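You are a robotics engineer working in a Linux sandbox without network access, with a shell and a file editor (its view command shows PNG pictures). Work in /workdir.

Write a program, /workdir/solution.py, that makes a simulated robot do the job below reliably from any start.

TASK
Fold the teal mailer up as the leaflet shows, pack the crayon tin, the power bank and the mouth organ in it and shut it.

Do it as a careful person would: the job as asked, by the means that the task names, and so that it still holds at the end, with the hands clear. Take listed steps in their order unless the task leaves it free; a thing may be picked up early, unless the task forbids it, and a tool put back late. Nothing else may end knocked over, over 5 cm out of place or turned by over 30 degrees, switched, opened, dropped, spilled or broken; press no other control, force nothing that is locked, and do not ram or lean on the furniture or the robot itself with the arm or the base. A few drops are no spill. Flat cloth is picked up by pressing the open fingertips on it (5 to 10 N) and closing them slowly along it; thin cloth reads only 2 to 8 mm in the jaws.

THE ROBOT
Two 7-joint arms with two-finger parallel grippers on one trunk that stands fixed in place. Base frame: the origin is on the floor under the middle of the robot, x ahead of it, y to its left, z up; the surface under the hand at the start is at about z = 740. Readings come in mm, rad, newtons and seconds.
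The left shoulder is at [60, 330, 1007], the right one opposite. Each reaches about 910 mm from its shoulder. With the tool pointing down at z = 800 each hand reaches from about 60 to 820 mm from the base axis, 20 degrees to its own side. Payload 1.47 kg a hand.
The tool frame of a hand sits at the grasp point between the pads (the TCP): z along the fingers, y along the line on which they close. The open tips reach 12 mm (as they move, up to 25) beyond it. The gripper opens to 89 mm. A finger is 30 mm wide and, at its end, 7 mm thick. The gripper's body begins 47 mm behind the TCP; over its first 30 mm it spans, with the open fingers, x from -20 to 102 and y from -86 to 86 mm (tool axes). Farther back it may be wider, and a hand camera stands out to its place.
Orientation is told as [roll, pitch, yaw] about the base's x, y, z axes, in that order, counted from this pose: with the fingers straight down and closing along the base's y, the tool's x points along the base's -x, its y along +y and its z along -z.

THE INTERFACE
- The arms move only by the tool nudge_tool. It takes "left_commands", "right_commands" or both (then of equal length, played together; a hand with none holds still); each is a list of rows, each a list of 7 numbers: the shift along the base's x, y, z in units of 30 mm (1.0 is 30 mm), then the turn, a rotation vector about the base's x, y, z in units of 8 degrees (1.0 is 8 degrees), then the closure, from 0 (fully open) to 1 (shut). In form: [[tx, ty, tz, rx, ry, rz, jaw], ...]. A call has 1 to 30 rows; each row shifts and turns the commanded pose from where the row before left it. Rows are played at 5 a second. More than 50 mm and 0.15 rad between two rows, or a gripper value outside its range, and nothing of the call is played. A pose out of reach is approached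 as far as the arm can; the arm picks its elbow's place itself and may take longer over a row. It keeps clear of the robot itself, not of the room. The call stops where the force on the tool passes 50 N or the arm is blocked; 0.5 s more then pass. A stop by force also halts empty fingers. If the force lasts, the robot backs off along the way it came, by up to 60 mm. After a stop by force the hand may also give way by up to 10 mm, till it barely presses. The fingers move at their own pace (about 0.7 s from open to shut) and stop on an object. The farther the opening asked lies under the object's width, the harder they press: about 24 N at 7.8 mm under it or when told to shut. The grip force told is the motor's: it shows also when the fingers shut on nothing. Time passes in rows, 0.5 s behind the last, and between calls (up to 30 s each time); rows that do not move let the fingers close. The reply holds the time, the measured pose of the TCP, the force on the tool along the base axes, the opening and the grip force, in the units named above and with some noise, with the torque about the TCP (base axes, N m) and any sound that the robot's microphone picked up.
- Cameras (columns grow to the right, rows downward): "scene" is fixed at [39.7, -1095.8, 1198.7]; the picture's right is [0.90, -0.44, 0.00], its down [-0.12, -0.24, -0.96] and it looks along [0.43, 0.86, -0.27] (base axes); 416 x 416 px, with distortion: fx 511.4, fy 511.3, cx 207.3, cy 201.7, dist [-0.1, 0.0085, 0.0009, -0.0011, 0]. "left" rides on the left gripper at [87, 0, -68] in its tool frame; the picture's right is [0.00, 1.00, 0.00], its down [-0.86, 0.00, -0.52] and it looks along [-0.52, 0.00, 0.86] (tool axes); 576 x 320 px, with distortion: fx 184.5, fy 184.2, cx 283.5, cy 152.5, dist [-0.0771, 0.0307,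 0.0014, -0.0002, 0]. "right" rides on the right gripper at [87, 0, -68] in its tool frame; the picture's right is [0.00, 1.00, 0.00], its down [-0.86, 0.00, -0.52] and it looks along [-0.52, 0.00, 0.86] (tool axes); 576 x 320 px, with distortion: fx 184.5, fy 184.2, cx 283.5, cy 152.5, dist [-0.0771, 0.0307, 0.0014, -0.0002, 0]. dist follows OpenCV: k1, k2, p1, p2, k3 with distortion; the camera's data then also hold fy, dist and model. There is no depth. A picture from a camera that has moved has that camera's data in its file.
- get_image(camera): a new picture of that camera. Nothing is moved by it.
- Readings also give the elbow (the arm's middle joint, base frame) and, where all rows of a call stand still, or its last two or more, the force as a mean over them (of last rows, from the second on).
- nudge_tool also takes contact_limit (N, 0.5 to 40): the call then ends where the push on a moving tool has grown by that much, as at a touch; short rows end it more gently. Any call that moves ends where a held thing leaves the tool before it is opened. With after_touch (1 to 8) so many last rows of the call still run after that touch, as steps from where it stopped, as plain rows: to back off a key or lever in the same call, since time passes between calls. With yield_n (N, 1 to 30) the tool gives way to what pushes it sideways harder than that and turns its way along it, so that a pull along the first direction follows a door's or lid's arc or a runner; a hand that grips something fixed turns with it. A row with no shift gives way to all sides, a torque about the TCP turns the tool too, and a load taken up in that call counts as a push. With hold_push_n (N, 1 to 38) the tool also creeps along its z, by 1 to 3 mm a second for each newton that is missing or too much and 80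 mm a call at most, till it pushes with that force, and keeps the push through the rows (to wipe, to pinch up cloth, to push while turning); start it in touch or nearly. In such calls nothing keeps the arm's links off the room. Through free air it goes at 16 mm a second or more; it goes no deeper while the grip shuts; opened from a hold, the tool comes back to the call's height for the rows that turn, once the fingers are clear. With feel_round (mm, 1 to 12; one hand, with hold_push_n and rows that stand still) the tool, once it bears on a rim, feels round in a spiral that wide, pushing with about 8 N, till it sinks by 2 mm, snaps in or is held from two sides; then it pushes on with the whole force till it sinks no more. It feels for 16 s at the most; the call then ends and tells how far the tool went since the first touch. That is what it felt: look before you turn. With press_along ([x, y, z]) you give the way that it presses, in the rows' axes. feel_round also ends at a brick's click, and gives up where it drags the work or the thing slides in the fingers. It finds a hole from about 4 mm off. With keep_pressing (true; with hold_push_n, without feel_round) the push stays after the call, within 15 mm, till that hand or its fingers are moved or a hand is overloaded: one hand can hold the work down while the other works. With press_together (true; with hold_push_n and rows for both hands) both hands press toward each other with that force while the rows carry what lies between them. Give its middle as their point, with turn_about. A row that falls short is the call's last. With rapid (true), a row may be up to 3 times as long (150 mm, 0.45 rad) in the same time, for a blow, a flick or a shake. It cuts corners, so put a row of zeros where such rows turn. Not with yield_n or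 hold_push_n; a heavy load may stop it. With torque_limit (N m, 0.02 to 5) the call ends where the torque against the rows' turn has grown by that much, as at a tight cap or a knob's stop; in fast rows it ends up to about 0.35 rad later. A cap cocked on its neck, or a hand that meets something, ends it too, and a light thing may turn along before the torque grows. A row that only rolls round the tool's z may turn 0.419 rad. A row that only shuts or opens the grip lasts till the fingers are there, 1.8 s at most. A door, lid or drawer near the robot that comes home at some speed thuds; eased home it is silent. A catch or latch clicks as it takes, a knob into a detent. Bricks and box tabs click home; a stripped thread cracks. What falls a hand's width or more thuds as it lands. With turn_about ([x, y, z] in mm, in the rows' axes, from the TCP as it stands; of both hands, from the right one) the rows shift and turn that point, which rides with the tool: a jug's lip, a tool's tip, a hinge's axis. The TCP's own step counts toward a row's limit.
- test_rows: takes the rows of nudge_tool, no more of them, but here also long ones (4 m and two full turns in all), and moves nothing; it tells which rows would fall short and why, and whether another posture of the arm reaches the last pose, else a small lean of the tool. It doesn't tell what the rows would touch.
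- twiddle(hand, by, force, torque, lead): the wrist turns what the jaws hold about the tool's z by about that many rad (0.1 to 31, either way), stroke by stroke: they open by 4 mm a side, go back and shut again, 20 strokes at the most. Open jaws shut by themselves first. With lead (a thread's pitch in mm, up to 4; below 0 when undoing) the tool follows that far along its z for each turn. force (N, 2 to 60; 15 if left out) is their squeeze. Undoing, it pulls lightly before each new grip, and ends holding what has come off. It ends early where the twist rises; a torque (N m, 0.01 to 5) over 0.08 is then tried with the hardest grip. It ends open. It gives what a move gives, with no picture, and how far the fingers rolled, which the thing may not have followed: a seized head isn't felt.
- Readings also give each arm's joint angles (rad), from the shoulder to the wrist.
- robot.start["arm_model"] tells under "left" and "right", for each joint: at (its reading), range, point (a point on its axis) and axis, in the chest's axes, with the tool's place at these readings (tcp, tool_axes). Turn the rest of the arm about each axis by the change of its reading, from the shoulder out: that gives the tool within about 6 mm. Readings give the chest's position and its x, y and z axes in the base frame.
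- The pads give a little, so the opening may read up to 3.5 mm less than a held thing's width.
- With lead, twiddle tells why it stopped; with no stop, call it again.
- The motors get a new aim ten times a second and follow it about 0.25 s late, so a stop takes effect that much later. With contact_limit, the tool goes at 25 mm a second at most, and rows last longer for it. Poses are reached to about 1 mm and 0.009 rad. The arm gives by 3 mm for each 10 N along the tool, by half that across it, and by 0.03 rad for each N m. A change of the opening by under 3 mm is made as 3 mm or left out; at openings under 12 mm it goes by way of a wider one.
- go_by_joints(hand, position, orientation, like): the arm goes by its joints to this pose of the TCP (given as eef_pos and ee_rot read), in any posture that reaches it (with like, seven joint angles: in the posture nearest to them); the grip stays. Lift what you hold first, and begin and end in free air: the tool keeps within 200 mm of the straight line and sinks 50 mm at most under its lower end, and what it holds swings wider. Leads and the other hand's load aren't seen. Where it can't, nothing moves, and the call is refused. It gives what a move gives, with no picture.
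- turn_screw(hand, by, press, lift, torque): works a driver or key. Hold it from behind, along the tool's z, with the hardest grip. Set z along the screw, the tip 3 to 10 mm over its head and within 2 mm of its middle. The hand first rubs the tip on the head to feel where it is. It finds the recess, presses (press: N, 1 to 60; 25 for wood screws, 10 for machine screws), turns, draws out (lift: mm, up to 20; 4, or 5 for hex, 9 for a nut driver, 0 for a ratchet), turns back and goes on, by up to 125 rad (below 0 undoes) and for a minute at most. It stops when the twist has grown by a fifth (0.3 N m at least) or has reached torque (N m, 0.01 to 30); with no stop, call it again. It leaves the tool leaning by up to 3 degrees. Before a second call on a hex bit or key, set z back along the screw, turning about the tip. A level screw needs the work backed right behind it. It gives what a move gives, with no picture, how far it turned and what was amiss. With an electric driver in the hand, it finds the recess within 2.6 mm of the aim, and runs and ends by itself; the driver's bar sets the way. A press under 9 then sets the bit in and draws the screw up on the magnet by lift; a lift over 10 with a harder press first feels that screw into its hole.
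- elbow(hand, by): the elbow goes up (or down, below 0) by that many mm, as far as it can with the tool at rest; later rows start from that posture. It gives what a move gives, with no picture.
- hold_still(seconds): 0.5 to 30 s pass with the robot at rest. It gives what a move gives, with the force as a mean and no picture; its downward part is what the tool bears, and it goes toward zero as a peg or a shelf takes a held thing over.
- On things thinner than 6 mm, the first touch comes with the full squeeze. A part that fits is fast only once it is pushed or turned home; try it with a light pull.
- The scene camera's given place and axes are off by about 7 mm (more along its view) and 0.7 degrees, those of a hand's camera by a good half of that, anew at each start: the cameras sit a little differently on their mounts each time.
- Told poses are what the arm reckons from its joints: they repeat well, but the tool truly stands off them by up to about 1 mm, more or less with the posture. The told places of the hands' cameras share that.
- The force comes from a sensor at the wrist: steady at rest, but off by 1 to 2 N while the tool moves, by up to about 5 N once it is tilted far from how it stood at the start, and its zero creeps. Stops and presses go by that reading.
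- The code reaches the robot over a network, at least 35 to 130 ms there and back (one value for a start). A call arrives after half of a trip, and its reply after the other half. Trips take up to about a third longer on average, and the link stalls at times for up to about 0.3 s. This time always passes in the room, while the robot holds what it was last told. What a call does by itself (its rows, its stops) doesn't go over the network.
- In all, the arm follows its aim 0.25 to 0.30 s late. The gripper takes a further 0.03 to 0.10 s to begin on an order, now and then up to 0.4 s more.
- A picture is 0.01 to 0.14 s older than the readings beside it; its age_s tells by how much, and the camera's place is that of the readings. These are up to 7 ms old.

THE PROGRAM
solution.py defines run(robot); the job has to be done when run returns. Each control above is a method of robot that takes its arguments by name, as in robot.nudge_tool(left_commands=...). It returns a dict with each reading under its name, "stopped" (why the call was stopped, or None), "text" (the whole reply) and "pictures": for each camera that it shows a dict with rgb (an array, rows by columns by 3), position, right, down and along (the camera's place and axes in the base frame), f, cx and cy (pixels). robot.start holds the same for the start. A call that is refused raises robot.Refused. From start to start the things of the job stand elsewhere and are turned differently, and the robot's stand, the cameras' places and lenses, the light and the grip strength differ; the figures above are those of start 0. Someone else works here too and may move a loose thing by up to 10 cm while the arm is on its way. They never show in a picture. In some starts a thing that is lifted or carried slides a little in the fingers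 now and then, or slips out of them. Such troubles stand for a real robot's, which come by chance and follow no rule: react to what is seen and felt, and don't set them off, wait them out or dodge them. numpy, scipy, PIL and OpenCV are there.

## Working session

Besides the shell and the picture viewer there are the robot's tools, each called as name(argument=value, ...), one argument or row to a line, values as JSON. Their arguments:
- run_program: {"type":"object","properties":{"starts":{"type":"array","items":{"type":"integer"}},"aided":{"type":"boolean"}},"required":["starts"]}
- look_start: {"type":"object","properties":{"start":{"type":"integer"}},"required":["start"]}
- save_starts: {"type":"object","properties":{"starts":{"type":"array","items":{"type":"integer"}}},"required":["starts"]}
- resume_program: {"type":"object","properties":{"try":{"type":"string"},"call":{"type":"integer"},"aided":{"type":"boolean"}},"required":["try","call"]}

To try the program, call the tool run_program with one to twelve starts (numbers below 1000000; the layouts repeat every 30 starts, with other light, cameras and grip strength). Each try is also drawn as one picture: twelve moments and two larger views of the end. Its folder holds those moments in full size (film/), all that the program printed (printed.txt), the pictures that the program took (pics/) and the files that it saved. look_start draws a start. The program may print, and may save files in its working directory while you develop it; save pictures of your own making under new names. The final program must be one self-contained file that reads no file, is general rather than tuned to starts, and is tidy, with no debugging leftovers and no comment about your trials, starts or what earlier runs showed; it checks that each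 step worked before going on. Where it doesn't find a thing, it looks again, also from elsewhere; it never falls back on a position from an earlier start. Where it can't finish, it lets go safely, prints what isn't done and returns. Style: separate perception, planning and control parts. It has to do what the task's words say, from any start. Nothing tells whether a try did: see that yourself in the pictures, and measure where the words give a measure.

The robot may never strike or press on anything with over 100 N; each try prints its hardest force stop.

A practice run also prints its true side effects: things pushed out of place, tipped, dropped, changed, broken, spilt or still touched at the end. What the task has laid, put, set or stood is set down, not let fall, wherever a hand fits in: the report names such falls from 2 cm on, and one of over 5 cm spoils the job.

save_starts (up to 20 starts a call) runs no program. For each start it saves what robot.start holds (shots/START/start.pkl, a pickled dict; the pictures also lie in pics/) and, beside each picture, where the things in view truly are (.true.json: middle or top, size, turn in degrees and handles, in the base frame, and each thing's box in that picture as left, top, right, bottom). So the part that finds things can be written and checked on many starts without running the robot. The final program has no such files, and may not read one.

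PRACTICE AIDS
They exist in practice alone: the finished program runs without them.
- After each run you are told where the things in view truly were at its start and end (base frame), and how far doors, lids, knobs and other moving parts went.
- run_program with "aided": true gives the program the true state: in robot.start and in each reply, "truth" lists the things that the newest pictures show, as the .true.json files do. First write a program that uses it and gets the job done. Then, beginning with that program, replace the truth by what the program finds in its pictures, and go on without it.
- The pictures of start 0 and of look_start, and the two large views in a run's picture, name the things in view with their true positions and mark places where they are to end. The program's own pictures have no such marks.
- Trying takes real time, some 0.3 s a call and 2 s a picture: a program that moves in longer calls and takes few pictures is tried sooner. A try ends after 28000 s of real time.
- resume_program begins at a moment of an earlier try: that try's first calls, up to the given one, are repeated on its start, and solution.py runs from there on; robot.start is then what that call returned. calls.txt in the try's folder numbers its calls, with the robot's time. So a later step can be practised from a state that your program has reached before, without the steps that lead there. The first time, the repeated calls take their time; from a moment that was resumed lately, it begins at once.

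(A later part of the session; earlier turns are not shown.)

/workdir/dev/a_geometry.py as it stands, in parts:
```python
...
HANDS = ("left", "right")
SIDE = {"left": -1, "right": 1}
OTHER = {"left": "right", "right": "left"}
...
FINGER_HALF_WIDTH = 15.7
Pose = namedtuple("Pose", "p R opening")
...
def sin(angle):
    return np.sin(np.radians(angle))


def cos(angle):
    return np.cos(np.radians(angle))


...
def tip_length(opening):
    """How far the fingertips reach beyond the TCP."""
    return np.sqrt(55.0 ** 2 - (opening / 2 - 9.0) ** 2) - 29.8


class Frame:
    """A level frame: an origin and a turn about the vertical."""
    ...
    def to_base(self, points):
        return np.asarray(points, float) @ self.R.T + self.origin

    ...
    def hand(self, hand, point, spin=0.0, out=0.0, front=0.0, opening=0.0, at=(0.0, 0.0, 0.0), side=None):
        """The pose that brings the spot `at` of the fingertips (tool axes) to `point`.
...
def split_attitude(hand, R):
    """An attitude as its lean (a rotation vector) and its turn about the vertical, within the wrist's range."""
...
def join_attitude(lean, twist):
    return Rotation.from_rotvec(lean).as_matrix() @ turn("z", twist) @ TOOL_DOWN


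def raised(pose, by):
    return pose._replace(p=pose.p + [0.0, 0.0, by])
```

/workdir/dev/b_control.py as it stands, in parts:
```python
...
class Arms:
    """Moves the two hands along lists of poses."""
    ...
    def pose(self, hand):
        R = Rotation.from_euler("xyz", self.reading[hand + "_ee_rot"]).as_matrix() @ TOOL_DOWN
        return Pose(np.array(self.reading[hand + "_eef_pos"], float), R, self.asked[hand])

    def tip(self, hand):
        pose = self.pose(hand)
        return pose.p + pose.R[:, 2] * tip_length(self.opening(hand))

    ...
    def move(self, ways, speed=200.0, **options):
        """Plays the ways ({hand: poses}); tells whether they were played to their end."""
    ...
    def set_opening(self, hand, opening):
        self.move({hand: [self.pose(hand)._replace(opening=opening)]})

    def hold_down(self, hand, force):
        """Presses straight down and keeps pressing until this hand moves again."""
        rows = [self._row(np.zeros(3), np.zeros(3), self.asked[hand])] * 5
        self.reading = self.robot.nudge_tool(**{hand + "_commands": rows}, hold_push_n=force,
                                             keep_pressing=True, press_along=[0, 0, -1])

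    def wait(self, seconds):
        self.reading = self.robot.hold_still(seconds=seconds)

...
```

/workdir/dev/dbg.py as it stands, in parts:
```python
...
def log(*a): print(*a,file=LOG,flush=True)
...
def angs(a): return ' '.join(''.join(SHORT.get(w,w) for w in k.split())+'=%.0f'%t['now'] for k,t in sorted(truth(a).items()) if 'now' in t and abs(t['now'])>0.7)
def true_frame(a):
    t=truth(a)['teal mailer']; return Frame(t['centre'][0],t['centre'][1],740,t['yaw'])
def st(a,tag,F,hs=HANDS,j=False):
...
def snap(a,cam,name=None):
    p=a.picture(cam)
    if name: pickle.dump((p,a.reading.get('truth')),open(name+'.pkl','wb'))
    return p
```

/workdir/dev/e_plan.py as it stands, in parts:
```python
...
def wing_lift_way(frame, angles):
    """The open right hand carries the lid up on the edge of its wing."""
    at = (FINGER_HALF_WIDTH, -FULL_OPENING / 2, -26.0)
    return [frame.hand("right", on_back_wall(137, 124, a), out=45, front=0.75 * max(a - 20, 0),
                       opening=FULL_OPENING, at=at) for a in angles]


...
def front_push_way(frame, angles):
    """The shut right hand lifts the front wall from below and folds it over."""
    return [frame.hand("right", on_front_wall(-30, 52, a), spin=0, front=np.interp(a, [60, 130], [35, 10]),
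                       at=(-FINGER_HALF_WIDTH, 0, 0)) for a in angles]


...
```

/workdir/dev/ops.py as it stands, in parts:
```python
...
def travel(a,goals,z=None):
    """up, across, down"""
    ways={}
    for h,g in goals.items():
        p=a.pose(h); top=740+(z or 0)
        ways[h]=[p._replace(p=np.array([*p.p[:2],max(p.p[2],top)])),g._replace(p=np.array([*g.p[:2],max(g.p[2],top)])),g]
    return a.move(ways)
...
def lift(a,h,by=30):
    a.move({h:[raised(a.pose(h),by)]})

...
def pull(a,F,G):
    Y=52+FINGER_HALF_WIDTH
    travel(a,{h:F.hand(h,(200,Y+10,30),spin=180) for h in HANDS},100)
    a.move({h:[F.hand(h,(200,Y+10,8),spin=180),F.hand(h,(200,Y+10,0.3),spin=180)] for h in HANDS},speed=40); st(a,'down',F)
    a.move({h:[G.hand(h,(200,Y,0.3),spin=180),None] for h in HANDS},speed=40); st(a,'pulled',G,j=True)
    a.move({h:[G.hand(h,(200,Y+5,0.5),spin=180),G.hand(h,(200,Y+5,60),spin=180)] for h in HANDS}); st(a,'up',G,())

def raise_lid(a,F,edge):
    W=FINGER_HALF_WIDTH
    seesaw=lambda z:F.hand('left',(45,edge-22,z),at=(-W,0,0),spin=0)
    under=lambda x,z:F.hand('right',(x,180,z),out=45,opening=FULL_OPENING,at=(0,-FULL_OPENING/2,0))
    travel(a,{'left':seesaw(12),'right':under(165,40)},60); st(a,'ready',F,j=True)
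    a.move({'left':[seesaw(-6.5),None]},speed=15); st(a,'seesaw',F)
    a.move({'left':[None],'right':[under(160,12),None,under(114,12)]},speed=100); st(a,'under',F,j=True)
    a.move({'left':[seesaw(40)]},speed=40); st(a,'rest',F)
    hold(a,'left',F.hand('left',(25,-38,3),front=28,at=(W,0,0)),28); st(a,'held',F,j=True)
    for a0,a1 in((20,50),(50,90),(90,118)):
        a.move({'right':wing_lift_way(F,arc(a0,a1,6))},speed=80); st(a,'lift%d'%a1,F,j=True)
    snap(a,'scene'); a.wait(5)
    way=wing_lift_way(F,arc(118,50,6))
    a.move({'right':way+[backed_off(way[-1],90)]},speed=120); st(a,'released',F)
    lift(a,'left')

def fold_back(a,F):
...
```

```bash
cd /workdir; ./lg | cut -c1-300 | sed -n 7,29p
```

```text
22s ready l[-44.5,-124.0,10.9] F[-0.0,-0.2,0.3] o0 J[79,0,-22,155,-1,25,-122] r[134.3,180.5,71.4] F[0.9,-0.2,-0.9] o89 J[-58,54,68,124,-7,30,-175] M[0,0,2] y0 t0 
24s seesaw l[-45.3,-124.4,-4.6] F[0.8,0.3,3.1] o0 r[134.2,180.1,71.1] F[0.9,-0.3,-0.7] o89 M[0,-3,21] y0 t12 fW=-4
25s under l[-45.6,-124.6,-4.7] F[0.8,0.2,3.1] o0 J[79,3,-21,155,4,21,-125] r[82.9,180.4,43.1] F[1.0,-0.2,-1.2] o89 J[-52,66,67,122,-30,26,-157] M[0,-3,21] y0 t12 fW=-4
27s rest l[-45.8,-125.3,38.3] F[0.2,-0.1,-0.2] o0 r[83.2,180.2,43.0] F[1.0,-0.4,-1.1] o89 M[-8,0,9] y2 t3 fW=-1 LfE=2 LoW=1 RLidWg=2
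31s held l[-24.6,-24.1,9.5] F[-6.6,-4.3,27.1] o0 J[70,10,-19,147,-73,19,-58] r[83.1,180.0,43.3] F[0.9,-0.5,-0.9] o89 J[-52,66,67,122,-30,26,-158] M[-13,0,1] y3 t0 LfE=1 RLidWg=1
34s lift50 l[-24.5,-24.1,9.5] F[-6.5,-4.2,26.8] o0 J[70,10,-19,147,-73,19,-58] r[87.3,148.0,113.1] F[1.3,-0.3,-0.7] o89 J[-64,53,73,141,-44,3,-154] M[-13,0,1] y3 t0 LfE=1 RLidWg=1
36s lift90 l[-24.5,-24.1,9.5] F[-6.2,-3.8,26.5] o0 J[70,10,-19,147,-73,19,-58] r[87.0,57.1,146.3] F[2.0,0.3,-0.4] o89 J[-41,24,50,168,-35,-56,-170] M[-13,0,1] y3 t0 LfE=1
38s lift118 l[-24.5,-24.1,9.5] F[-6.5,-4.4,26.9] o0 J[70,10,-19,147,-73,19,-58] r[87.1,11.0,139.1] F[2.0,0.1,-0.5] o89 J[18,33,3,171,-25,-95,-175] M[-13,0,1] y3 t0 LfE=1
44s released l[-24.4,-24.0,9.5] F[-6.5,-4.1,26.9] o0 r[86.3,10.8,139.2] F[2.2,0.3,-0.3] o89 M[-13,0,1] y3 t0 LfE=1
[368.   9. 740.] -87.0
57s held l[-127.2,-10.0,6.7] F[-1.3,-3.8,26.6] o0 J[34,44,-41,147,-85,-73,-91] r[179.2,167.0,260.9] F[0.0,0.3,0.0] o0 J[21,48,-8,36,-174,-95,129] M[0,0,2] y0 t0 LfE=1
57s behind l[-127.2,-10.0,6.7] F[-1.7,-3.9,26.7] o0 J[34,44,-41,147,-85,-73,-91] r[170.7,169.1,255.3] F[-0.3,0.0,-0.3] o0 J[23,50,-9,34,-173,-95,133] M[0,0,2] y0 t0 LfE=1
61s 128 l[-127.2,-10.0,6.7] F[-1.5,-3.8,26.8] o0 J[34,44,-41,147,-85,-73,-91] r[43.6,75.1,201.7] F[0.1,-0.2,-0.1] o0 J[74,61,-87,74,-119,-95,175] M[0,0,2] y0 t0 LfE=1
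67s 135 l[-127.2,-9.9,6.7] F[-1.3,-3.5,26.7] o0 r[39.4,36.4,38.6] F[-0.2,0.0,0.4] o0 M[0,0,2] y0 t0 LfE=1
68s 142 l[-127.2,-9.9,6.7] F[-1.3,-3.6,26.7] o0 r[39.8,31.7,35.3] F[0.1,0.1,-0.2] o0 M[0,0,2] y0 t0 LfE=1
69s 148 l[-127.2,-9.9,6.7] F[-1.3,-3.6,26.5] o0 r[40.1,28.9,30.4] F[-0.0,-0.4,0.0] o0 M[0,0,2] y0 t0 LfE=1
90s wait l[-127.1,-9.8,6.7] F[-1.0,-3.2,26.5] o0 r[40.2,29.0,30.4] F[-0.1,-0.2,-0.1] o0 M[0,0,2] y0 t0 LfE=1
92s released l[-127.1,-9.7,6.7] F[-1.3,-3.9,26.8] o0 r[40.5,135.9,66.8] F[0.3,-0.2,0.0] o0 M[0,0,2] y0 t0 LfE=1 RLidWg=1
[368.   9. 740.] -87.0
103s held l[-67.2,14.9,8.3] F[-2.7,-6.1,32.1] o0 J[35,47,-33,140,-78,-75,-86] r[15.0,-138.4,75.5] F[1.3,0.2,0.1] o0 J[152,48,-88,132,-145,-36,47] M[0,0,1] y0 t0 LfE=1
105s under l[-67.2,15.0,8.2] F[-2.2,-5.6,29.7] o0 J[35,47,-34,140,-78,-75,-86] r[2.4,-140.8,52.2] F[1.0,0.3,0.5] o0 J[144,39,-69,128,-170,-30,75] M[0,0,1] y0 t0 LfE=1
106s front30 l[-67.2,15.0,8.2] F[-2.3,-5.5,29.6] o0 r[2.4,-140.8,52.3] F[0.9,0.3,0.4] o0 M[0,0,1] y0 t0 LfE=1
107s front90 l[-67.2,15.0,8.2] F[-2.3,-5.4,29.6] o0 r[2.4,-140.8,52.3] F[1.1,0.3,0.4] o0 M[0,0,1] y0 t0 LfE=1
```

```bash
cd /workdir
cat > dev/kin.py <<'E'
import pickle,numpy as np
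from scipy.spatial.transform import Rotation as Rot
exec(''.join(open('/workdir/dev/'+f).read() for f in('a_geometry.py','b_control.py','e_plan.py')))
S=pickle.load(open('/workdir/shots/14/start.pkl','rb'))
CH=np.array([0,0,1007.])
def rod(a,t):
    K=np.array([[0,-a[2],a[1]],[a[2],0,-a[0]],[-a[1],a[0],0]]); return np.eye(3)+np.sin(t)*K+(1-np.cos(t))*K@K
class Arm:
    def __init__(s,h):
        m=S['arm_model'][h]; s.h=h; s.at=np.array(m['at']); s.P=np.array(m['point'])+CH; s.A=np.array(m['axis']); s.A/=np.linalg.norm(s.A,axis=1)[:,None]
        s.t=np.array(m['tcp'])+CH; s.T=np.array(m['tool_axes']).T; s.rng=np.array(m['range']); s.q=s.at.copy()
    def fk(s,q):
        R=np.eye(3); o=np.zeros(3); P=[];A=[]
        for i in range(7):
            p=R@s.P[i]+o; a=R@s.A[i]; P.append(p);A.append(a)
            D=rod(a,q[i]-s.at[i]); R=D@R; o=D@(o-p)+p
        return R@s.t+o,R@s.T,np.array(P),np.array(A)
    def step(s,pose,it=6):
        q=s.q
        for k in range(it):
            p,R,P,A=s.fk(q)
            J=np.vstack([np.cross(A,p-P).T/300,A.T]); e=np.r_[(pose.p-p)/300,Rot.from_matrix(pose.R@R.T).as_rotvec()]
            Ji=J.T@np.linalg.inv(J@J.T+1e-4*np.eye(6))
            g=np.zeros(7); g[:3]=np.cross(A[:3],P[3]-P[:3])[:,2]/300
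            dq=Ji@e+(np.eye(7)-Ji@J)@g*(0.3 if k<it-2 else 0)
            dq*=min(1,0.3/max(abs(dq).max(),1e-9)); q=q+dq
        s.q=q; p,R,P,A=s.fk(q); s.wrist=P[4]; s.elbow=P[3]; return np.linalg.norm(p-pose.p)
    def follow(s,way,show=True,tags=None):
        for n,g in enumerate(way):
            if g is None: continue
            p,R,_,_=s.fk(s.q); l0,t0=split_attitude(s.h,R); l1,t1=split_attitude(s.h,g.R)
            N=int(max(np.linalg.norm(g.p-p)/25,np.linalg.norm(l1-l0)/0.08,abs(t1-t0)/6))+1
            Q=[]
            for k in range(1,N+1):
                e=s.step(Pose(p+(g.p-p)*k/N,join_attitude(l0+(l1-l0)*k/N,t0+(t1-t0)*k/N),0)); Q.append(s.q)
            Q=np.degrees(Q); lim=np.degrees(s.rng); m=min((Q-lim[:,0]).min(),(lim[:,1]-Q).min())
            if show: print(s.h[0],(tags[n] if tags else n),np.round(Q[-1]).astype(int).tolist(),'margin %.0f minJ6 %.0f err %.0f'%(m,Q[:,5].min(),e),'wrist',np.round(s.wrist).astype(int).tolist())
def home(h,spin=120): 
    a=Arm(h); a.follow([Frame(470,0,740,-90).hand(h,(230,0,270),spin=spin)],show=False); return a
E
cat > /tmp/k1.py <<'E'
exec(open('/workdir/dev/kin.py').read())
F=Frame(367,-5,740,-90);W=15.7
a=home('left',30); a.follow([F.hand('left',(45,-109,-4),at=(-W,0,0)),F.hand('left',(25,-38,3),front=28,at=(W,0,0)),F.hand('left',(130,-10,3),out=45)])
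a=home('right',30); a.follow([F.hand('right',(114,180,12),out=45,opening=88,at=(0,-44,0))]+wing_lift_way(F,[50,90,118]))
a=home('right',30); a.follow(front_push_way(F,[-8,90,146]))
E
python3 /tmp/k1.py
```

```text
l 0 [48, 3, 9, 155, -1, 22, -121] margin 25 minJ6 22 err 0 wrist [203, 105, 1007]
l 1 [57, 9, -5, 146, -74, 22, -59] margin 26 minJ6 18 err 0 wrist [250, 85, 1008]
l 2 [-56, 55, 61, 132, -184, -20, -4] margin -10 minJ6 -20 err 0 wrist [433, 320, 931]
r 0 [32, 30, -23, 117, 77, 57, -225] margin -50 minJ6 52 err 0 wrist [493, -234, 1004]
r 1 [34, 8, -17, 136, 90, 39, -249] margin -74 minJ6 39 err 0 wrist [400, -225, 1059]
r 2 [36, -14, -11, 160, 137, 35, -310] margin -135 minJ6 33 err 0 wrist [276, -234, 1061]
r 3 [34, -15, -6, 178, 160, 63, -344] margin -169 minJ6 40 err 0 wrist [190, -261, 997]
r 0 [54, 17, 22, 144, -79, 41, -34] margin 23 minJ6 25 err 0 wrist [142, -18, 982]
r 1 [44, 4, 19, 145, -51, 30, -72] margin 36 minJ6 30 err 0 wrist [204, -47, 1044]
r 2 [36, 11, 18, 138, -25, 28, -105] margin 38 minJ6 27 err 0 wrist [271, -49, 1033]
```

```bash
cd /workdir
cat > dev/c_model.py <<'E'

# ================================================================================ the mailer's model

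CARD = 3.0
WALL_HINGE_Y = 56.5
EAR_HINGE_X = 89.9
SIDE_HINGE_X = 93.2
WING_HINGE_X = 82.0
WALL = 65.1
LID = 109.6
TUCK = 58.3

Panel = namedtuple("Panel", "parent hinge outward outline")


def _panels():
    """The blank's panels in its flat state: parent, a point of the crease, the way out from it, the outline."""
    def both_sides(half):
        return half + [(-x, y) for x, y in reversed(half)]

    panels = {
        "floor": Panel(None, (0, 0), (0, 0), both_sides([(93.2, -56.5), (93.2, 56.5)])),
        "front": Panel("floor", (0, -56.5), (0, -1),
                       both_sides([(89.9, -56.5), (89.9, -120.5), (11, -120.5), (8, -113.5), (3, -110.5)])),
        "back": Panel("floor", (0, 56.5), (0, 1), both_sides([(89.9, 56.5), (89.9, 121.6)])),
        "lid": Panel("back", (0, 121.6), (0, 1), both_sides([(82, 121.6), (82, 231.2)])),
        "tuck": Panel("lid", (0, 231.2), (0, 1),
                      both_sides([(78, 231.2), (78, 267), (75, 278), (68, 286), (57, 289.5)])),
    }
    ear = [(89.9, 58.5), (141, 60), (141, 103), (118, 116), (89.9, 118)]
    wing = [(82, 124), (100, 130), (117, 143), (130, 157), (138, 171), (138, 207), (82, 224)]
    for name, s in SIDE.items():
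        def add(part, parent, x, outline):
            panels[f"{name} {part}"] = Panel(parent, (s * x, 0), (s, 0), [(s * u, v) for u, v in outline])
        add("front ear", "front", 89.9, [(u, -v) for u, v in ear])
        add("back ear", "back", 89.9, ear)
        add("wing", "lid", 82.0, wing)
        add("outer", "floor", 93.2, [(93.2, -55.5), (158.3, -55.5), (158.3, 55.5), (93.2, 55.5)])
        add("top", f"{name} outer", 158.3, [(158.3, -55), (165.1, -55), (165.1, 55), (158.3, 55)])
        add("inner", f"{name} top", 165.1, [(165.1, -53.5), (227, -50.5), (227, 50.5), (165.1, 53.5)])
    return panels


PANELS = _panels()


def panel_motions(folds):
    """For each panel the (R, t) that takes its flat points to their place with the creases at `folds`."""
    motions = {}
    for name, panel in PANELS.items():
        if panel.parent is None:
            motions[name] = np.eye(3), np.zeros(3)
            continue
        axis = np.array([panel.outward[1], -panel.outward[0], 0.0])
        own = Rotation.from_rotvec(axis * np.radians(folds.get(name, 0.0))).as_matrix()
        hinge = np.array([*panel.hinge, CARD / 2])
        R, t = motions[panel.parent]
        motions[name] = R @ own, R @ (hinge - own @ hinge) + t
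    return motions

E
cat > dev/e_plan.py <<'E'

# ======================================================================================== planning

TURN_PIVOT = np.array([0.0, 55.0, 0.0])
CAMERA_EDGE = (FINGER_HALF_WIDTH, 0.0, 0.0)
FAR_EDGE = (-FINGER_HALF_WIDTH, 0.0, 0.0)
WING_GRIP = 44.0


def sweep(start, end, step=10.0):
    return np.linspace(start, end, max(1, int(np.ceil(abs(end - start) / step))) + 1)


def backed_off(pose, by):
    return pose._replace(p=pose.p - pose.R[:, 2] * by)


def wing_grip(frame, hand, lid_hinge, lid_slope, opening=0.0, out=84.0):
    """A hand that lies nearly level with a wing between its fingers; lid_hinge is (Y, Z)."""
    point = (WING_HINGE_X + 10, lid_hinge[0] + WING_GRIP * cos(lid_slope), lid_hinge[1] + WING_GRIP * sin(lid_slope))
    pose = frame.hand(hand, point, spin=180, out=out, front=lid_slope)
    return pose._replace(opening=opening)


def lid_hinge_at(back):
    return WALL_HINGE_Y + WALL * cos(back), CARD / 2 + WALL * sin(back)


def back_wall_way(frame, backs, lid_slopes):
    return [wing_grip(frame, "right", lid_hinge_at(back), slope) for back, slope in zip(backs, lid_slopes)]


def front_wall_way(frame, angles):
    """The shut right hand lifts the front wall from below and folds it over."""
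    way = []
    for a in angles:
        point = (52, -WALL_HINGE_Y - 52 * cos(a) - CARD / 2 * sin(a), CARD / 2 * (1 - cos(a)) + 52 * sin(a))
        way.append(frame.hand("right", point, spin=0, front=np.interp(a, [40, 110], [33, 5]), at=FAR_EDGE))
    return way


def front_ear_way(frame, hand, angles):
    """The upright hand turns with the ear and pushes it round with the flat side of its fingers."""
    return [frame.hand(hand, (EAR_HINGE_X + 35 * cos(a) + CARD / 2 * sin(a),
                              -WALL_HINGE_Y - 1 + 35 * sin(a) - CARD / 2 * cos(a), 16),
                       spin=180 - a, at=CAMERA_EDGE) for a in angles]


def back_ear_way(frame, hand, angles):
    """The hand reaches in from the side, under the wing, and sweeps the ear round with its tip."""
    way = []
    for a in angles:
        radius = np.interp(a, [90, 120], [32, 42])
        off = FINGER_HALF_WIDTH * abs(cos(a)) + CARD / 2
        point = (EAR_HINGE_X + radius * cos(a) + off * sin(a), WALL_HINGE_Y + 1 - radius * sin(a) + off * cos(a), 24)
        way.append(frame.hand(hand, point, spin=180, out=55, at=(0, -5, 0)))
    return way


def floor_hold(frame, hand):
    """The shut hand on its own side of the floor, leaning away from the other hand."""
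    return frame.hand(hand, (64, 3, CARD), spin=270, out=15, at=CAMERA_EDGE)

E
sed -i "s/('a_geometry.py','b_control.py','e_plan.py')/('a_geometry.py','b_control.py','c_model.py','e_plan.py')/" dev/kin.py
cat >> dev/kin.py <<'E'
# ---- collision model
def sd_box(P,c,h):
    d=np.abs(P-c)-h; return np.linalg.norm(np.maximum(d,0),axis=1)+np.minimum(d.max(1),0)
def sd_seg(P,a,b,r):
    a=np.array(a,float);b=np.array(b,float); t=np.clip((P-a)@(b-a)/((b-a)@(b-a)),0,1); return np.linalg.norm(P-a-t[:,None]*(b-a),axis=1)-r
def sd_cyl(P,r,z0,z1):
    d=np.stack([np.hypot(P[:,0],P[:,1])-r,np.abs(P[:,2]-(z0+z1)/2)-abs(z1-z0)/2],1); return np.linalg.norm(np.maximum(d,0),axis=1)+np.minimum(d.max(1),0)
def hand_sd(pose,P):
    L=(P-pose.p)@pose.R; e=tip_length(pose.opening); w=pose.opening/2
    d=e-L[:,2]; y=np.abs(L[:,1]); t=np.interp(d,[0,12,60,75],[5,14,40,44])
    f=np.stack([np.abs(L[:,0])-15.7,w-y,(y-w-t)*0.85,-d,L[:,2]*-1-50],1)
    fin=np.linalg.norm(np.maximum(f,0),axis=1)+np.minimum(f.max(1),0)
    return {'finger':fin,'housing':np.minimum(sd_box(L,[0,0,-70],np.array([23,50,23])),sd_cyl(L,37,-150,-80)),
      'block':sd_box(L,[-44,0,-98],np.array([11,20,20])),'cam':np.minimum(sd_seg(L,[94,-2,-80],[94,2,-80],17),sd_seg(L,[94,0,-80],[37,0,-135],7)),'wrist':sd_cyl(L,46,-260,-150)}
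from matplotlib_free import inside
def panel_pts():
    out={}
    for n,p in PANELS.items():
        o=np.array(p.outline,float); pts=[]
        for a,b in zip(o,np.roll(o,-1,0)):
            k=int(np.linalg.norm(b-a)/2.5)+1; pts+=list(a+(b-a)*np.arange(k)[:,None]/k)
        g=np.stack(np.meshgrid(np.arange(o[:,0].min(),o[:,0].max(),4),np.arange(o[:,1].min(),o[:,1].max(),4)),-1).reshape(-1,2)
        pts+=[q for q in g if cv2.pointPolygonTest(o.astype(np.float32),(float(q[0]),float(q[1])),False)>0]
        pts=np.array(pts); out[n]=np.c_[pts,np.full(len(pts),1.5)]
    return out
PP=panel_pts()
_g=np.stack(np.meshgrid(np.arange(-25,115,5.),np.arange(-95,96,5.),np.arange(-260,26,5.),indexing='ij'),-1).reshape(-1,3); _g=np.r_[_g,_g[_g[:,0]<10]-[35,0,0]]
_cache={}
def hand_pts(pose):
    k=round(pose.opening)
    if k not in _cache:
        d=np.min(list(hand_sd(Pose(np.zeros(3),np.eye(3),k),_g).values()),0); _cache[k]=_g[(d<0.5)&(d>-5)]
    return _cache[k]@pose.R.T+pose.p
def clear(F,folds,poses,lim=6,edge=None,skip=()):
    M=panel_motions(folds); o=[]
    for h,pose in poses.items():
        for n,(R,t) in M.items():
            for part,d in hand_sd(pose,F.to_base(PP[n]@R.T+t)).items():
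                if d.min()-1.5<lim and (h[0]+':'+part+'/'+n) not in skip and n not in skip: o.append('%s:%s/%s %.0f'%(h[0],part,n,d.min()-1.5))
        P=hand_pts(pose); m=(P[:,0]>(edge or 0))|(P[:,0]<150)
        if m.any() and P[m,2].min()-740<lim: o.append('%s/table %.0f'%(h[0],P[m,2].min()-740))
    if len(poses)==2:
        d=min(v.min() for v in hand_sd(poses['left'],hand_pts(poses['right'])).values())
        if d<30: o.append('HANDS %.0f'%d)
    return '; '.join(o)
E
sed -i '/matplotlib_free/d' dev/kin.py
cat > /tmp/k2.py <<'E'
exec(open('/workdir/dev/kin.py').read())
for edge in(281,435):
    F=Frame(edge+87,0,740,-90); print('EDGE',edge)
    hold=F.hand('left',(50,-32,3),spin=10,front=20,at=CAMERA_EDGE)
    home('left',30).follow([hold,F.hand('left',(50,15,3),spin=0),floor_hold(F,'left')],tags=['holdback','holdfront','floor'])
    backs=[30,60,80,110,146]; sl=[30,55,72,78,78]; way=back_wall_way(F,backs,sl)
    a=home('right',180); a.follow([wing_grip(F,'right',(-87+208*cos(17),208*sin(17)),17,60)]+way)
    if edge==281:
        print(clear(F,{},{'right':wing_grip(F,'right',(-87+208*cos(17),208*sin(17)),17,60)},edge=edge))
        for b,s,p in zip(backs,sl,way): print(b,clear(F,{'back':b,'lid':s-b,'right wing':6,'right back ear':-27*(b>140)},{'left':hold,'right':p},edge=edge))
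    print('front'); an=[-8,30,90,146]; way=front_wall_way(F,an); home('right',30).follow(way)
    f={'back':87,'lid':-33}
    if edge==281:
        for b,p in zip(an,way): print(b,clear(F,{**f,'front':max(b,0)},{'left':F.hand('left',(50,15,3)),'right':p},edge=edge))
    f['front']=87
    print('fear'); an=[-15,45,90,125,160]; way=front_ear_way(F,'right',an); home('right',180).follow(way)
    if edge==281:
        for b,p in zip(an,way): print(b,clear(F,{**f,'right front ear':b,'left front ear':90,'left back ear':90},{'left':floor_hold(F,'left'),'right':p},edge=edge,skip=['floor']))
    print('bear'); way=back_ear_way(F,'right',an); home('right',180).follow(way)
    if edge==281:
        for b,p in zip(an,way): print(b,clear(F,{**f,'right front ear':90,'right back ear':b},{'left':floor_hold(F,'left'),'right':p},edge=edge,skip=['floor']))
E
python3 /tmp/k2.py
```

```text
EDGE 281
l holdback [34, 7, 10, 150, -61, 17, -69] margin 27 minJ6 17 err 0 wrist [272, 127, 1008]
l holdfront [20, 15, 20, 138, -11, 29, -131] margin 32 minJ6 17 err 0 wrist [333, 107, 1014]
l floor [48, 10, -7, 146, 41, 19, 93] margin 35 minJ6 19 err 0 wrist [295, 123, 1008]
r 0 [2, 40, -6, 119, 89, 88, -85] margin 51 minJ6 57 err 0 wrist [486, -354, 911]
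r 1 [0, 42, -3, 119, 89, 87, -101] margin 62 minJ6 87 err 0 wrist [480, -354, 892]
r 2 [-2, 32, -2, 130, 90, 87, -128] margin 47 minJ6 87 err 0 wrist [437, -356, 923]
r 3 [-3, 28, -1, 138, 91, 88, -147] margin 28 minJ6 88 err 0 wrist [404, -358, 930]
r 4 [-4, 25, -1, 144, 91, 89, -158] margin 17 minJ6 89 err 0 wrist [370, -359, 926]
r 5 [-5, 29, -1, 147, 90, 89, -164] margin 11 minJ6 89 err 0 wrist [347, -360, 903]

30 l:finger/floor -0; r:finger/right wing -3
60 l:finger/floor -0; r:finger/right wing -3
80 l:finger/floor -0; r:finger/right wing -3
110 l:finger/floor -0; r:finger/right wing -3
146 l:finger/floor -0; r:finger/right wing -3
front
r 0 [35, 7, 34, 157, -86, 34, -31] margin 15 minJ6 19 err 0 wrist [154, -92, 987]
r 1 [34, -3, 34, 160, -74, 30, -44] margin 21 minJ6 30 err 0 wrist [151, -105, 1015]
r 2 [38, -8, 16, 157, -21, 24, -108] margin 21 minJ6 21 err 0 wrist [211, -124, 1049]
r 3 [36, 3, 10, 148, -9, 26, -126] margin 27 minJ6 24 err 0 wrist [270, -114, 1037]
-8 l:finger/floor 0; r:finger/front -7; r/table 5
30 l:finger/floor 0; r:finger/front -6
90 l:finger/floor 0; r:finger/front -0
146 l:finger/floor 0; l:finger/front 1; r:finger/front -0; HANDS 9
fear
r 0 [32, -7, 12, 162, 3, 25, 56] margin 19 minJ6 25 err 0 wrist [227, -169, 1027]
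r 1 [34, -3, 4, 157, 0, 26, -8] margin 20 minJ6 25 err 0 wrist [263, -173, 1027]
r 2 [35, 2, 3, 151, 0, 27, -52] margin 25 minJ6 26 err 0 wrist [286, -154, 1027]
r 3 [35, 5, 6, 148, -1, 28, -84] margin 30 minJ6 27 err 0 wrist [292, -134, 1027]
r 4 [34, 6, 9, 146, -2, 28, -115] margin 33 minJ6 28 err 0 wrist [285, -117, 1027]
-15 l:housing/left front ear 6; l:housing/left back ear 6; r:finger/front -1; r:finger/right front ear -2
45 l:housing/left front ear 6; l:housing/left back ear 6; r:finger/front 1; r:finger/right front ear -2
90 l:housing/left front ear 6; l:housing/left back ear 6; r:finger/front 2; r:finger/right front ear -0; HANDS 19
125 l:housing/left front ear 6; l:housing/left back ear 6; r:finger/front 2; r:finger/right front ear -0
160 l:housing/left front ear 6; l:housing/left back ear 6; r:finger/front 2; r:finger/right front ear -0
bear
r 0 [17, 22, -13, 136, 82, 61, -64] margin 42 minJ6 48 err 0 wrist [417, -302, 972]
r 1 [16, 18, -12, 143, 83, 59, -67] margin 38 minJ6 59 err 0 wrist [382, -306, 973]
r 2 [18, 16, -8, 146, 88, 56, -68] margin 35 minJ6 56 err 0 wrist [365, -276, 973]
r 3 [20, 15, -6, 147, 91, 54, -68] margin 34 minJ6 54 err 0 wrist [357, -259, 973]
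r 4 [21, 17, -5, 144, 93, 53, -67] margin 37 minJ6 53 err 0 wrist [366, -241, 973]
-15 r:finger/right back ear -7
45 r:finger/right back ear 0
90 r:finger/right back ear -0
125 r:finger/right front ear 6; r:finger/right back ear 1
160 r:finger/right back ear 0
EDGE 435
l holdback [45, 22, -13, 131, -31, 12, -106] margin 42 minJ6 12 err 0 wrist [380, 121, 992]
l holdfront [23, 32, 8, 109, -6, 40, -145] margin 30 minJ6 17 err 0 wrist [474, 93, 1014]
l floor [35, 27, -7, 118, 32, 32, 91] margin 34 minJ6 32 err 0 wrist [449, 121, 1009]
r 0 [-5, 60, 3, 80, 84, 84, -67] margin 58 minJ6 60 err 0 wrist [619, -355, 898]
r 1 [-4, 61, 2, 81, 85, 84, -82] margin 57 minJ6 84 err 0 wrist [612, -354, 880]
r 2 [-4, 50, 2, 97, 89, 85, -111] margin 60 minJ6 84 err 0 wrist [571, -354, 913]
r 3 [-4, 44, 1, 106, 91, 86, -132] margin 43 minJ6 85 err 0 wrist [539, -356, 922]
r 4 [-4, 40, 1, 114, 91, 87, -143] margin 32 minJ6 87 err 0 wrist [505, -357, 920]
r 5 [-4, 41, 1, 119, 91, 88, -148] margin 27 minJ6 88 err 0 wrist [480, -358, 898]
front
r 0 [51, 17, -8, 142, -99, 20, -41] margin 30 minJ6 15 err 0 wrist [301, -102, 983]
r 1 [51, 10, -8, 144, -89, 20, -52] margin 37 minJ6 20 err 0 wrist [298, -112, 1010]
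r 2 [35, 10, 2, 136, -20, 25, -125] margin 38 minJ6 16 err 0 wrist [345, -114, 1044]
r 3 [29, 20, 4, 123, -8, 33, -140] margin 35 minJ6 27 err 0 wrist [410, -101, 1036]
fear
r 0 [29, 13, 1, 136, 0, 31, 44] margin 44 minJ6 31 err 0 wrist [373, -156, 1027]
r 1 [19, 17, 7, 130, -4, 33, -16] margin 45 minJ6 31 err 0 wrist [410, -163, 1027]
r 2 [17, 22, 10, 123, -6, 36, -59] margin 52 minJ6 33 err 0 wrist [435, -147, 1027]
r 3 [17, 24, 12, 120, -8, 37, -90] margin 58 minJ6 36 err 0 wrist [440, -127, 1027]
r 4 [19, 24, 13, 120, -9, 37, -122] margin 53 minJ6 37 err 0 wrist [433, -109, 1027]
bear
r 0 [3, 41, -1, 104, 70, 61, -48] margin 59 minJ6 54 err 0 wrist [553, -309, 962]
r 1 [3, 36, 0, 113, 72, 60, -52] margin 68 minJ6 60 err 0 wrist [519, -312, 965]
r 2 [5, 33, 2, 116, 75, 57, -53] margin 65 minJ6 57 err 0 wrist [502, -282, 966]
r 3 [6, 33, 3, 118, 77, 55, -54] margin 63 minJ6 55 err 0 wrist [494, -264, 966]
r 4 [8, 34, 3, 115, 77, 54, -52] margin 66 minJ6 54 err 0 wrist [503, -247, 965]
```

```bash
cd /workdir; sed -i 's/point = (52, -WALL_HINGE_Y - 52/point = (62, -WALL_HINGE_Y - 52/' dev/e_plan.py
python3 - <<'E'
s=open('dev/ops.py').read()
s=s[:s.index('def raise_lid')]
s+='''def fold_back(a,F,edge):
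    seesaw=lambda z:F.hand('left',(50,edge-22,z),at=FAR_EDGE,spin=0)
    tilt=16; L=WALL_HINGE_Y+WALL-edge
    grip=wing_grip(F,'right',(edge+L*cos(tilt),L*sin(tilt)),tilt,60)
    out=backed_off(grip,75)
    a.move({'left':[raised(seesaw(12),40),seesaw(12)],'right':[raised(out,60),out]}); st(a,'ready',F,j=True)
    a.move({'left':[seesaw(-9.5),None]},speed=15); st(a,'seesaw',F)
    a.move({'left':[None],'right':[grip]},speed=100); st(a,'under',F,j=True)
    a.move({'left':[None],'right':[grip._replace(opening=0)]}); st(a,'gripped',F)
    holder=lambda z:F.hand('left',(55,-32,z),spin=10,front=20,at=CAMERA_EDGE)
    a.move({'left':[seesaw(40),holder(45),holder(22)]},speed=150); st(a,'over',F)
    a.move({'left':[holder(2)],'right':back_wall_way(F,[34],[30])},speed=20); st(a,'flat',F)
    a.hold_down('left',28); st(a,'held',F,j=True)
    slope=lambda b:np.interp(b,[34,60,85,110],[30,52,68,74])
    for b0,b1 in((34,60),(60,90),(90,135),(135,141),(141,146)):
        bs=sweep(b0,b1,6)[1:]; a.move({'right':back_wall_way(F,bs,slope(bs))+[None]},speed=40); st(a,'back%d'%b1,F,j=b1==146)
    snap(a,'scene'); a.wait(20); st(a,'wait',F)
    bs=sweep(146,88,6); way=back_wall_way(F,bs,np.interp(bs,[88,146],[52,74]))
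    a.move({'right':way+[None]},speed=60); st(a,'rest',F)
    a.set_opening('right',30); st(a,'open',F)
    a.move({'right':[backed_off(a.pose('right'),80)]}); st(a,'released',F)
    lift(a,'left')

def fold_front(a,F):
    base=F.hand('left',(58,20,3))
    way=front_wall_way(F,[-12]); start=way[0]._replace(p=way[0].p+F.R@[0,-22,0])
    a.move({'left':[raised(base,40)],'right':[F.hand('right',(230,0,150),spin=120),F.hand('right',(120,-120,100),spin=20,front=10),raised(start,50)]})
    hold(a,'left',base,30); st(a,'held',F,j=True)
    a.move({'right':[start,None]+way},speed=100); st(a,'under',F,j=True)
    for a0,a1 in((-12,30),(30,90),(90,135),(135,148)):
        a.move({'right':front_wall_way(F,sweep(a0,a1))+[None]},speed=50); st(a,'front%d'%a1,F)
    snap(a,'scene'); a.wait(20); st(a,'wait',F)
    way=front_wall_way(F,sweep(148,68)); a.move({'right':way+[raised(way[-1],60)]},speed=80); st(a,'released',F)
    lift(a,'left',90)

def fold_ears(a,F,h):
    o=OTHER[h]; base=floor_hold(F,o); way=front_ear_way(F,h,[-35])
    travel(a,{o:raised(base,80),h:raised(way[0],80)},130)
    hold(a,o,base,25); st(a,'held',F,j=True)
    a.move({h:way+[None]}); st(a,'down',F,j=True)
    for a0,a1 in((-35,45),(45,90),(90,140),(140,165)):
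        a.move({h:front_ear_way(F,h,sweep(a0,a1,7)[1:])+[None]},speed=60); st(a,'fear%d'%a1,F,(h,))
    snap(a,'scene'); a.wait(10); st(a,'wait',F,(h,))
    way=front_ear_way(F,h,sweep(165,75,7)); a.move({h:way+[raised(way[-1],70)]},speed=100); st(a,'released',F,(h,))
    way=back_ear_way(F,h,[-40]); out=way[0]._replace(p=way[0].p+F.R@[SIDE[h]*60,0,0])
    a.move({h:[F.hand(h,(200,-10,90),spin=150,out=20),raised(out,20),out,None]+way}); st(a,'behind',F,(h,),j=True)
    for a0,a1 in((-40,45),(45,90),(90,140),(140,165)):
        a.move({h:back_ear_way(F,h,sweep(a0,a1,12)[1:])+[None]},speed=50); st(a,'bear%d'%a1,F,(h,))
    snap(a,'scene'); a.wait(10); st(a,'wait',F,(h,))
    way=back_ear_way(F,h,sweep(165,75,12)); a.move({h:way+[backed_off(way[-1],80)]},speed=100); st(a,'released',F,(h,))
    lift(a,o,90)
'''
open('dev/ops.py','w').write(s)
E
cat > dev/x2.py <<'E'
def look(a):
    snap(a,'scene');F=true_frame(a); log(F.origin,F.yaw,angs(a)); return F
def run(robot):
    a=Arms(robot); F=true_frame(a); edge=281
    a.move({h:[a.pose(h)._replace(opening=0)] for h in HANDS})
    pull(a,F,Frame(edge+87,F.origin[1],740,-90))
    F=look(a); fold_back(a,F,edge-F.origin[0])
    F=look(a); fold_front(a,F)
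    F=look(a); fold_ears(a,F,'right')
    F=look(a)
E
./mk dev/ops.py dev/x2.py
```

```text
(no output)
```

run_program(
  starts=[14],
  aided=true,
)

```text
start 14: the program ran to its end; ended at 181 s after 63 calls; force stops 1, the hardest at 50 N; side effects: none; picture: runs/020_start14/film.png
truly, at the start (base frame, mm): teal mailer middle [439.0, 1.0, 741.0], turned -110.0 degrees; crayon tin middle [649.0, -248.0, 748.0], turned -6.0 degrees; teal mailer inside top [443.0, 0.0, 743.0], turned -110.0 degrees; power bank middle [496.0, -311.0, 748.0], turned 132.0 degrees; mouth organ middle [455.0, 364.0, 749.0], turned 91.0 degrees; teal mailer left outer wall middle [483.0, 119.0, 741.0], turned to -0.0 degrees (shut 90.0, open 0.0); teal mailer left front ear middle [397.0, 139.0, 741.0], turned to -0.0 degrees (shut 90.0, open 0.0); teal mailer left wall top middle [495.0, 153.0, 741.0], turned to 0.0 degrees (shut 90.0, open 0.0); teal mailer left inner wall middle [507.0, 186.0, 741.0], turned to 0.0 degrees (shut 90.0, open 0.0); teal mailer left back ear middle [561.0, 79.0, 741.0], turned to 0.0 degrees (shut 90.0, open 0.0); teal mailer front wall middle [356.0, 32.0, 741.0], turned to 0.0 degrees (shut 90.0, open 0.0); teal mailer back wall middle [523.0, -30.0, 741.0], turned to -0.0 degrees (shut 90.0, open 0.0); teal mailer left lid wing middle [641.0, 39.0, 741.0], turned to 0.0 degrees (shut 90.0, open 0.0); teal mailer right wall top middle [383.0, -151.0, 741.0], turned to 0.0 degrees (shut 90.0, open 0.0); teal mailer right inner wall middle [371.0, -184.0, 741.0], turned to 0.0 degrees (shut 90.0, open 0.0); teal mailer right back ear middle [481.0, -137.0, 741.0], turned to 0.0 degrees (shut 90.0, open 0.0)
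truly, at the end (base frame, mm): teal mailer middle [345.0, 70.0, 741.0], turned -106.0 degrees; crayon tin middle [649.0, -248.0, 748.0], turned -6.0 degrees; teal mailer inside top [349.0, 69.0, 743.0], turned -106.0 degrees; power bank middle [496.0, -311.0, 748.0], turned 132.0 degrees; mouth organ middle [455.0, 364.0, 749.0], turned 91.0 degrees; teal mailer lid middle [459.0, 37.0, 837.0], turned to -38.2 degrees (shut 90.0, open 0.0); teal mailer back wall middle [408.0, 52.0, 773.0], turned to 74.4 degrees (shut 90.0, open 0.0); teal mailer front wall middle [282.0, 88.0, 772.0], turned to 74.2 degrees (shut 90.0, open 0.0); teal mailer right lid wing middle [430.0, -65.0, 837.0], turned to 0.3 degrees (shut 90.0, open 0.0); teal mailer right front ear middle [282.0, -2.0, 778.0], turned to 96.7 degrees (shut 90.0, open 0.0); teal mailer right back ear middle [384.0, -59.0, 769.0], turned to -19.8 degrees (shut 90.0, open 0.0); teal mailer left lid wing middle [488.0, 139.0, 837.0], turned to 0.0 degrees (shut 90.0, open 0.0); teal mailer tuck flap middle [524.0, 19.0, 886.0], turned to -0.0 degrees (shut 90.0, open 0.0); teal mailer left back ear middle [445.0, 160.0, 770.0], turned to -13.3 degrees (shut 90.0, open 0.0); teal mailer right outer wall middle [310.0, -51.0, 742.0], turned to 0.0 degrees (shut 90.0, open 0.0); teal mailer right inner wall middle [291.0, -119.0, 742.0], turned to 0.0 degrees (shut 90.0, open 0.0)
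truly, parts that move: teal mailer left outer wall turns from 90 (shut) to 0 (open) degrees: -0 at the start, -0 to 1.4 on the way, 0 at the end; teal mailer left front ear turns from 90 (shut) to 0 (open) degrees: -0 at the start, -5.1 to 1.6 on the way, -0.9 at the end; teal mailer left wall top turns from 90 (shut) to 0 (open) degrees: 0 at the start, 0 to 0 on the way, -0 at the end; teal mailer left inner wall turns from 90 (shut) to 0 (open) degrees: 0 at the start, 0 to 0 on the way, 0 at the end; teal mailer left back ear turns from 90 (shut) to 0 (open) degrees: 0 at the start, -27.9 to 0 on the way, -13.3 at the end; teal mailer front wall turns from 90 (shut) to 0 (open) degrees: 0 at the start, -6.6 to 137.4 on the way, 74.2 at the end; teal mailer back wall turns from 90 (shut) to 0 (open) degrees: -0 at the start, -1.2 to 147.1 on the way, 74.4 at the end; teal mailer left lid wing turns from 90 (shut) to 0 (open) degrees: 0 at the start, 0 to 0 on the way, 0 at the end
```

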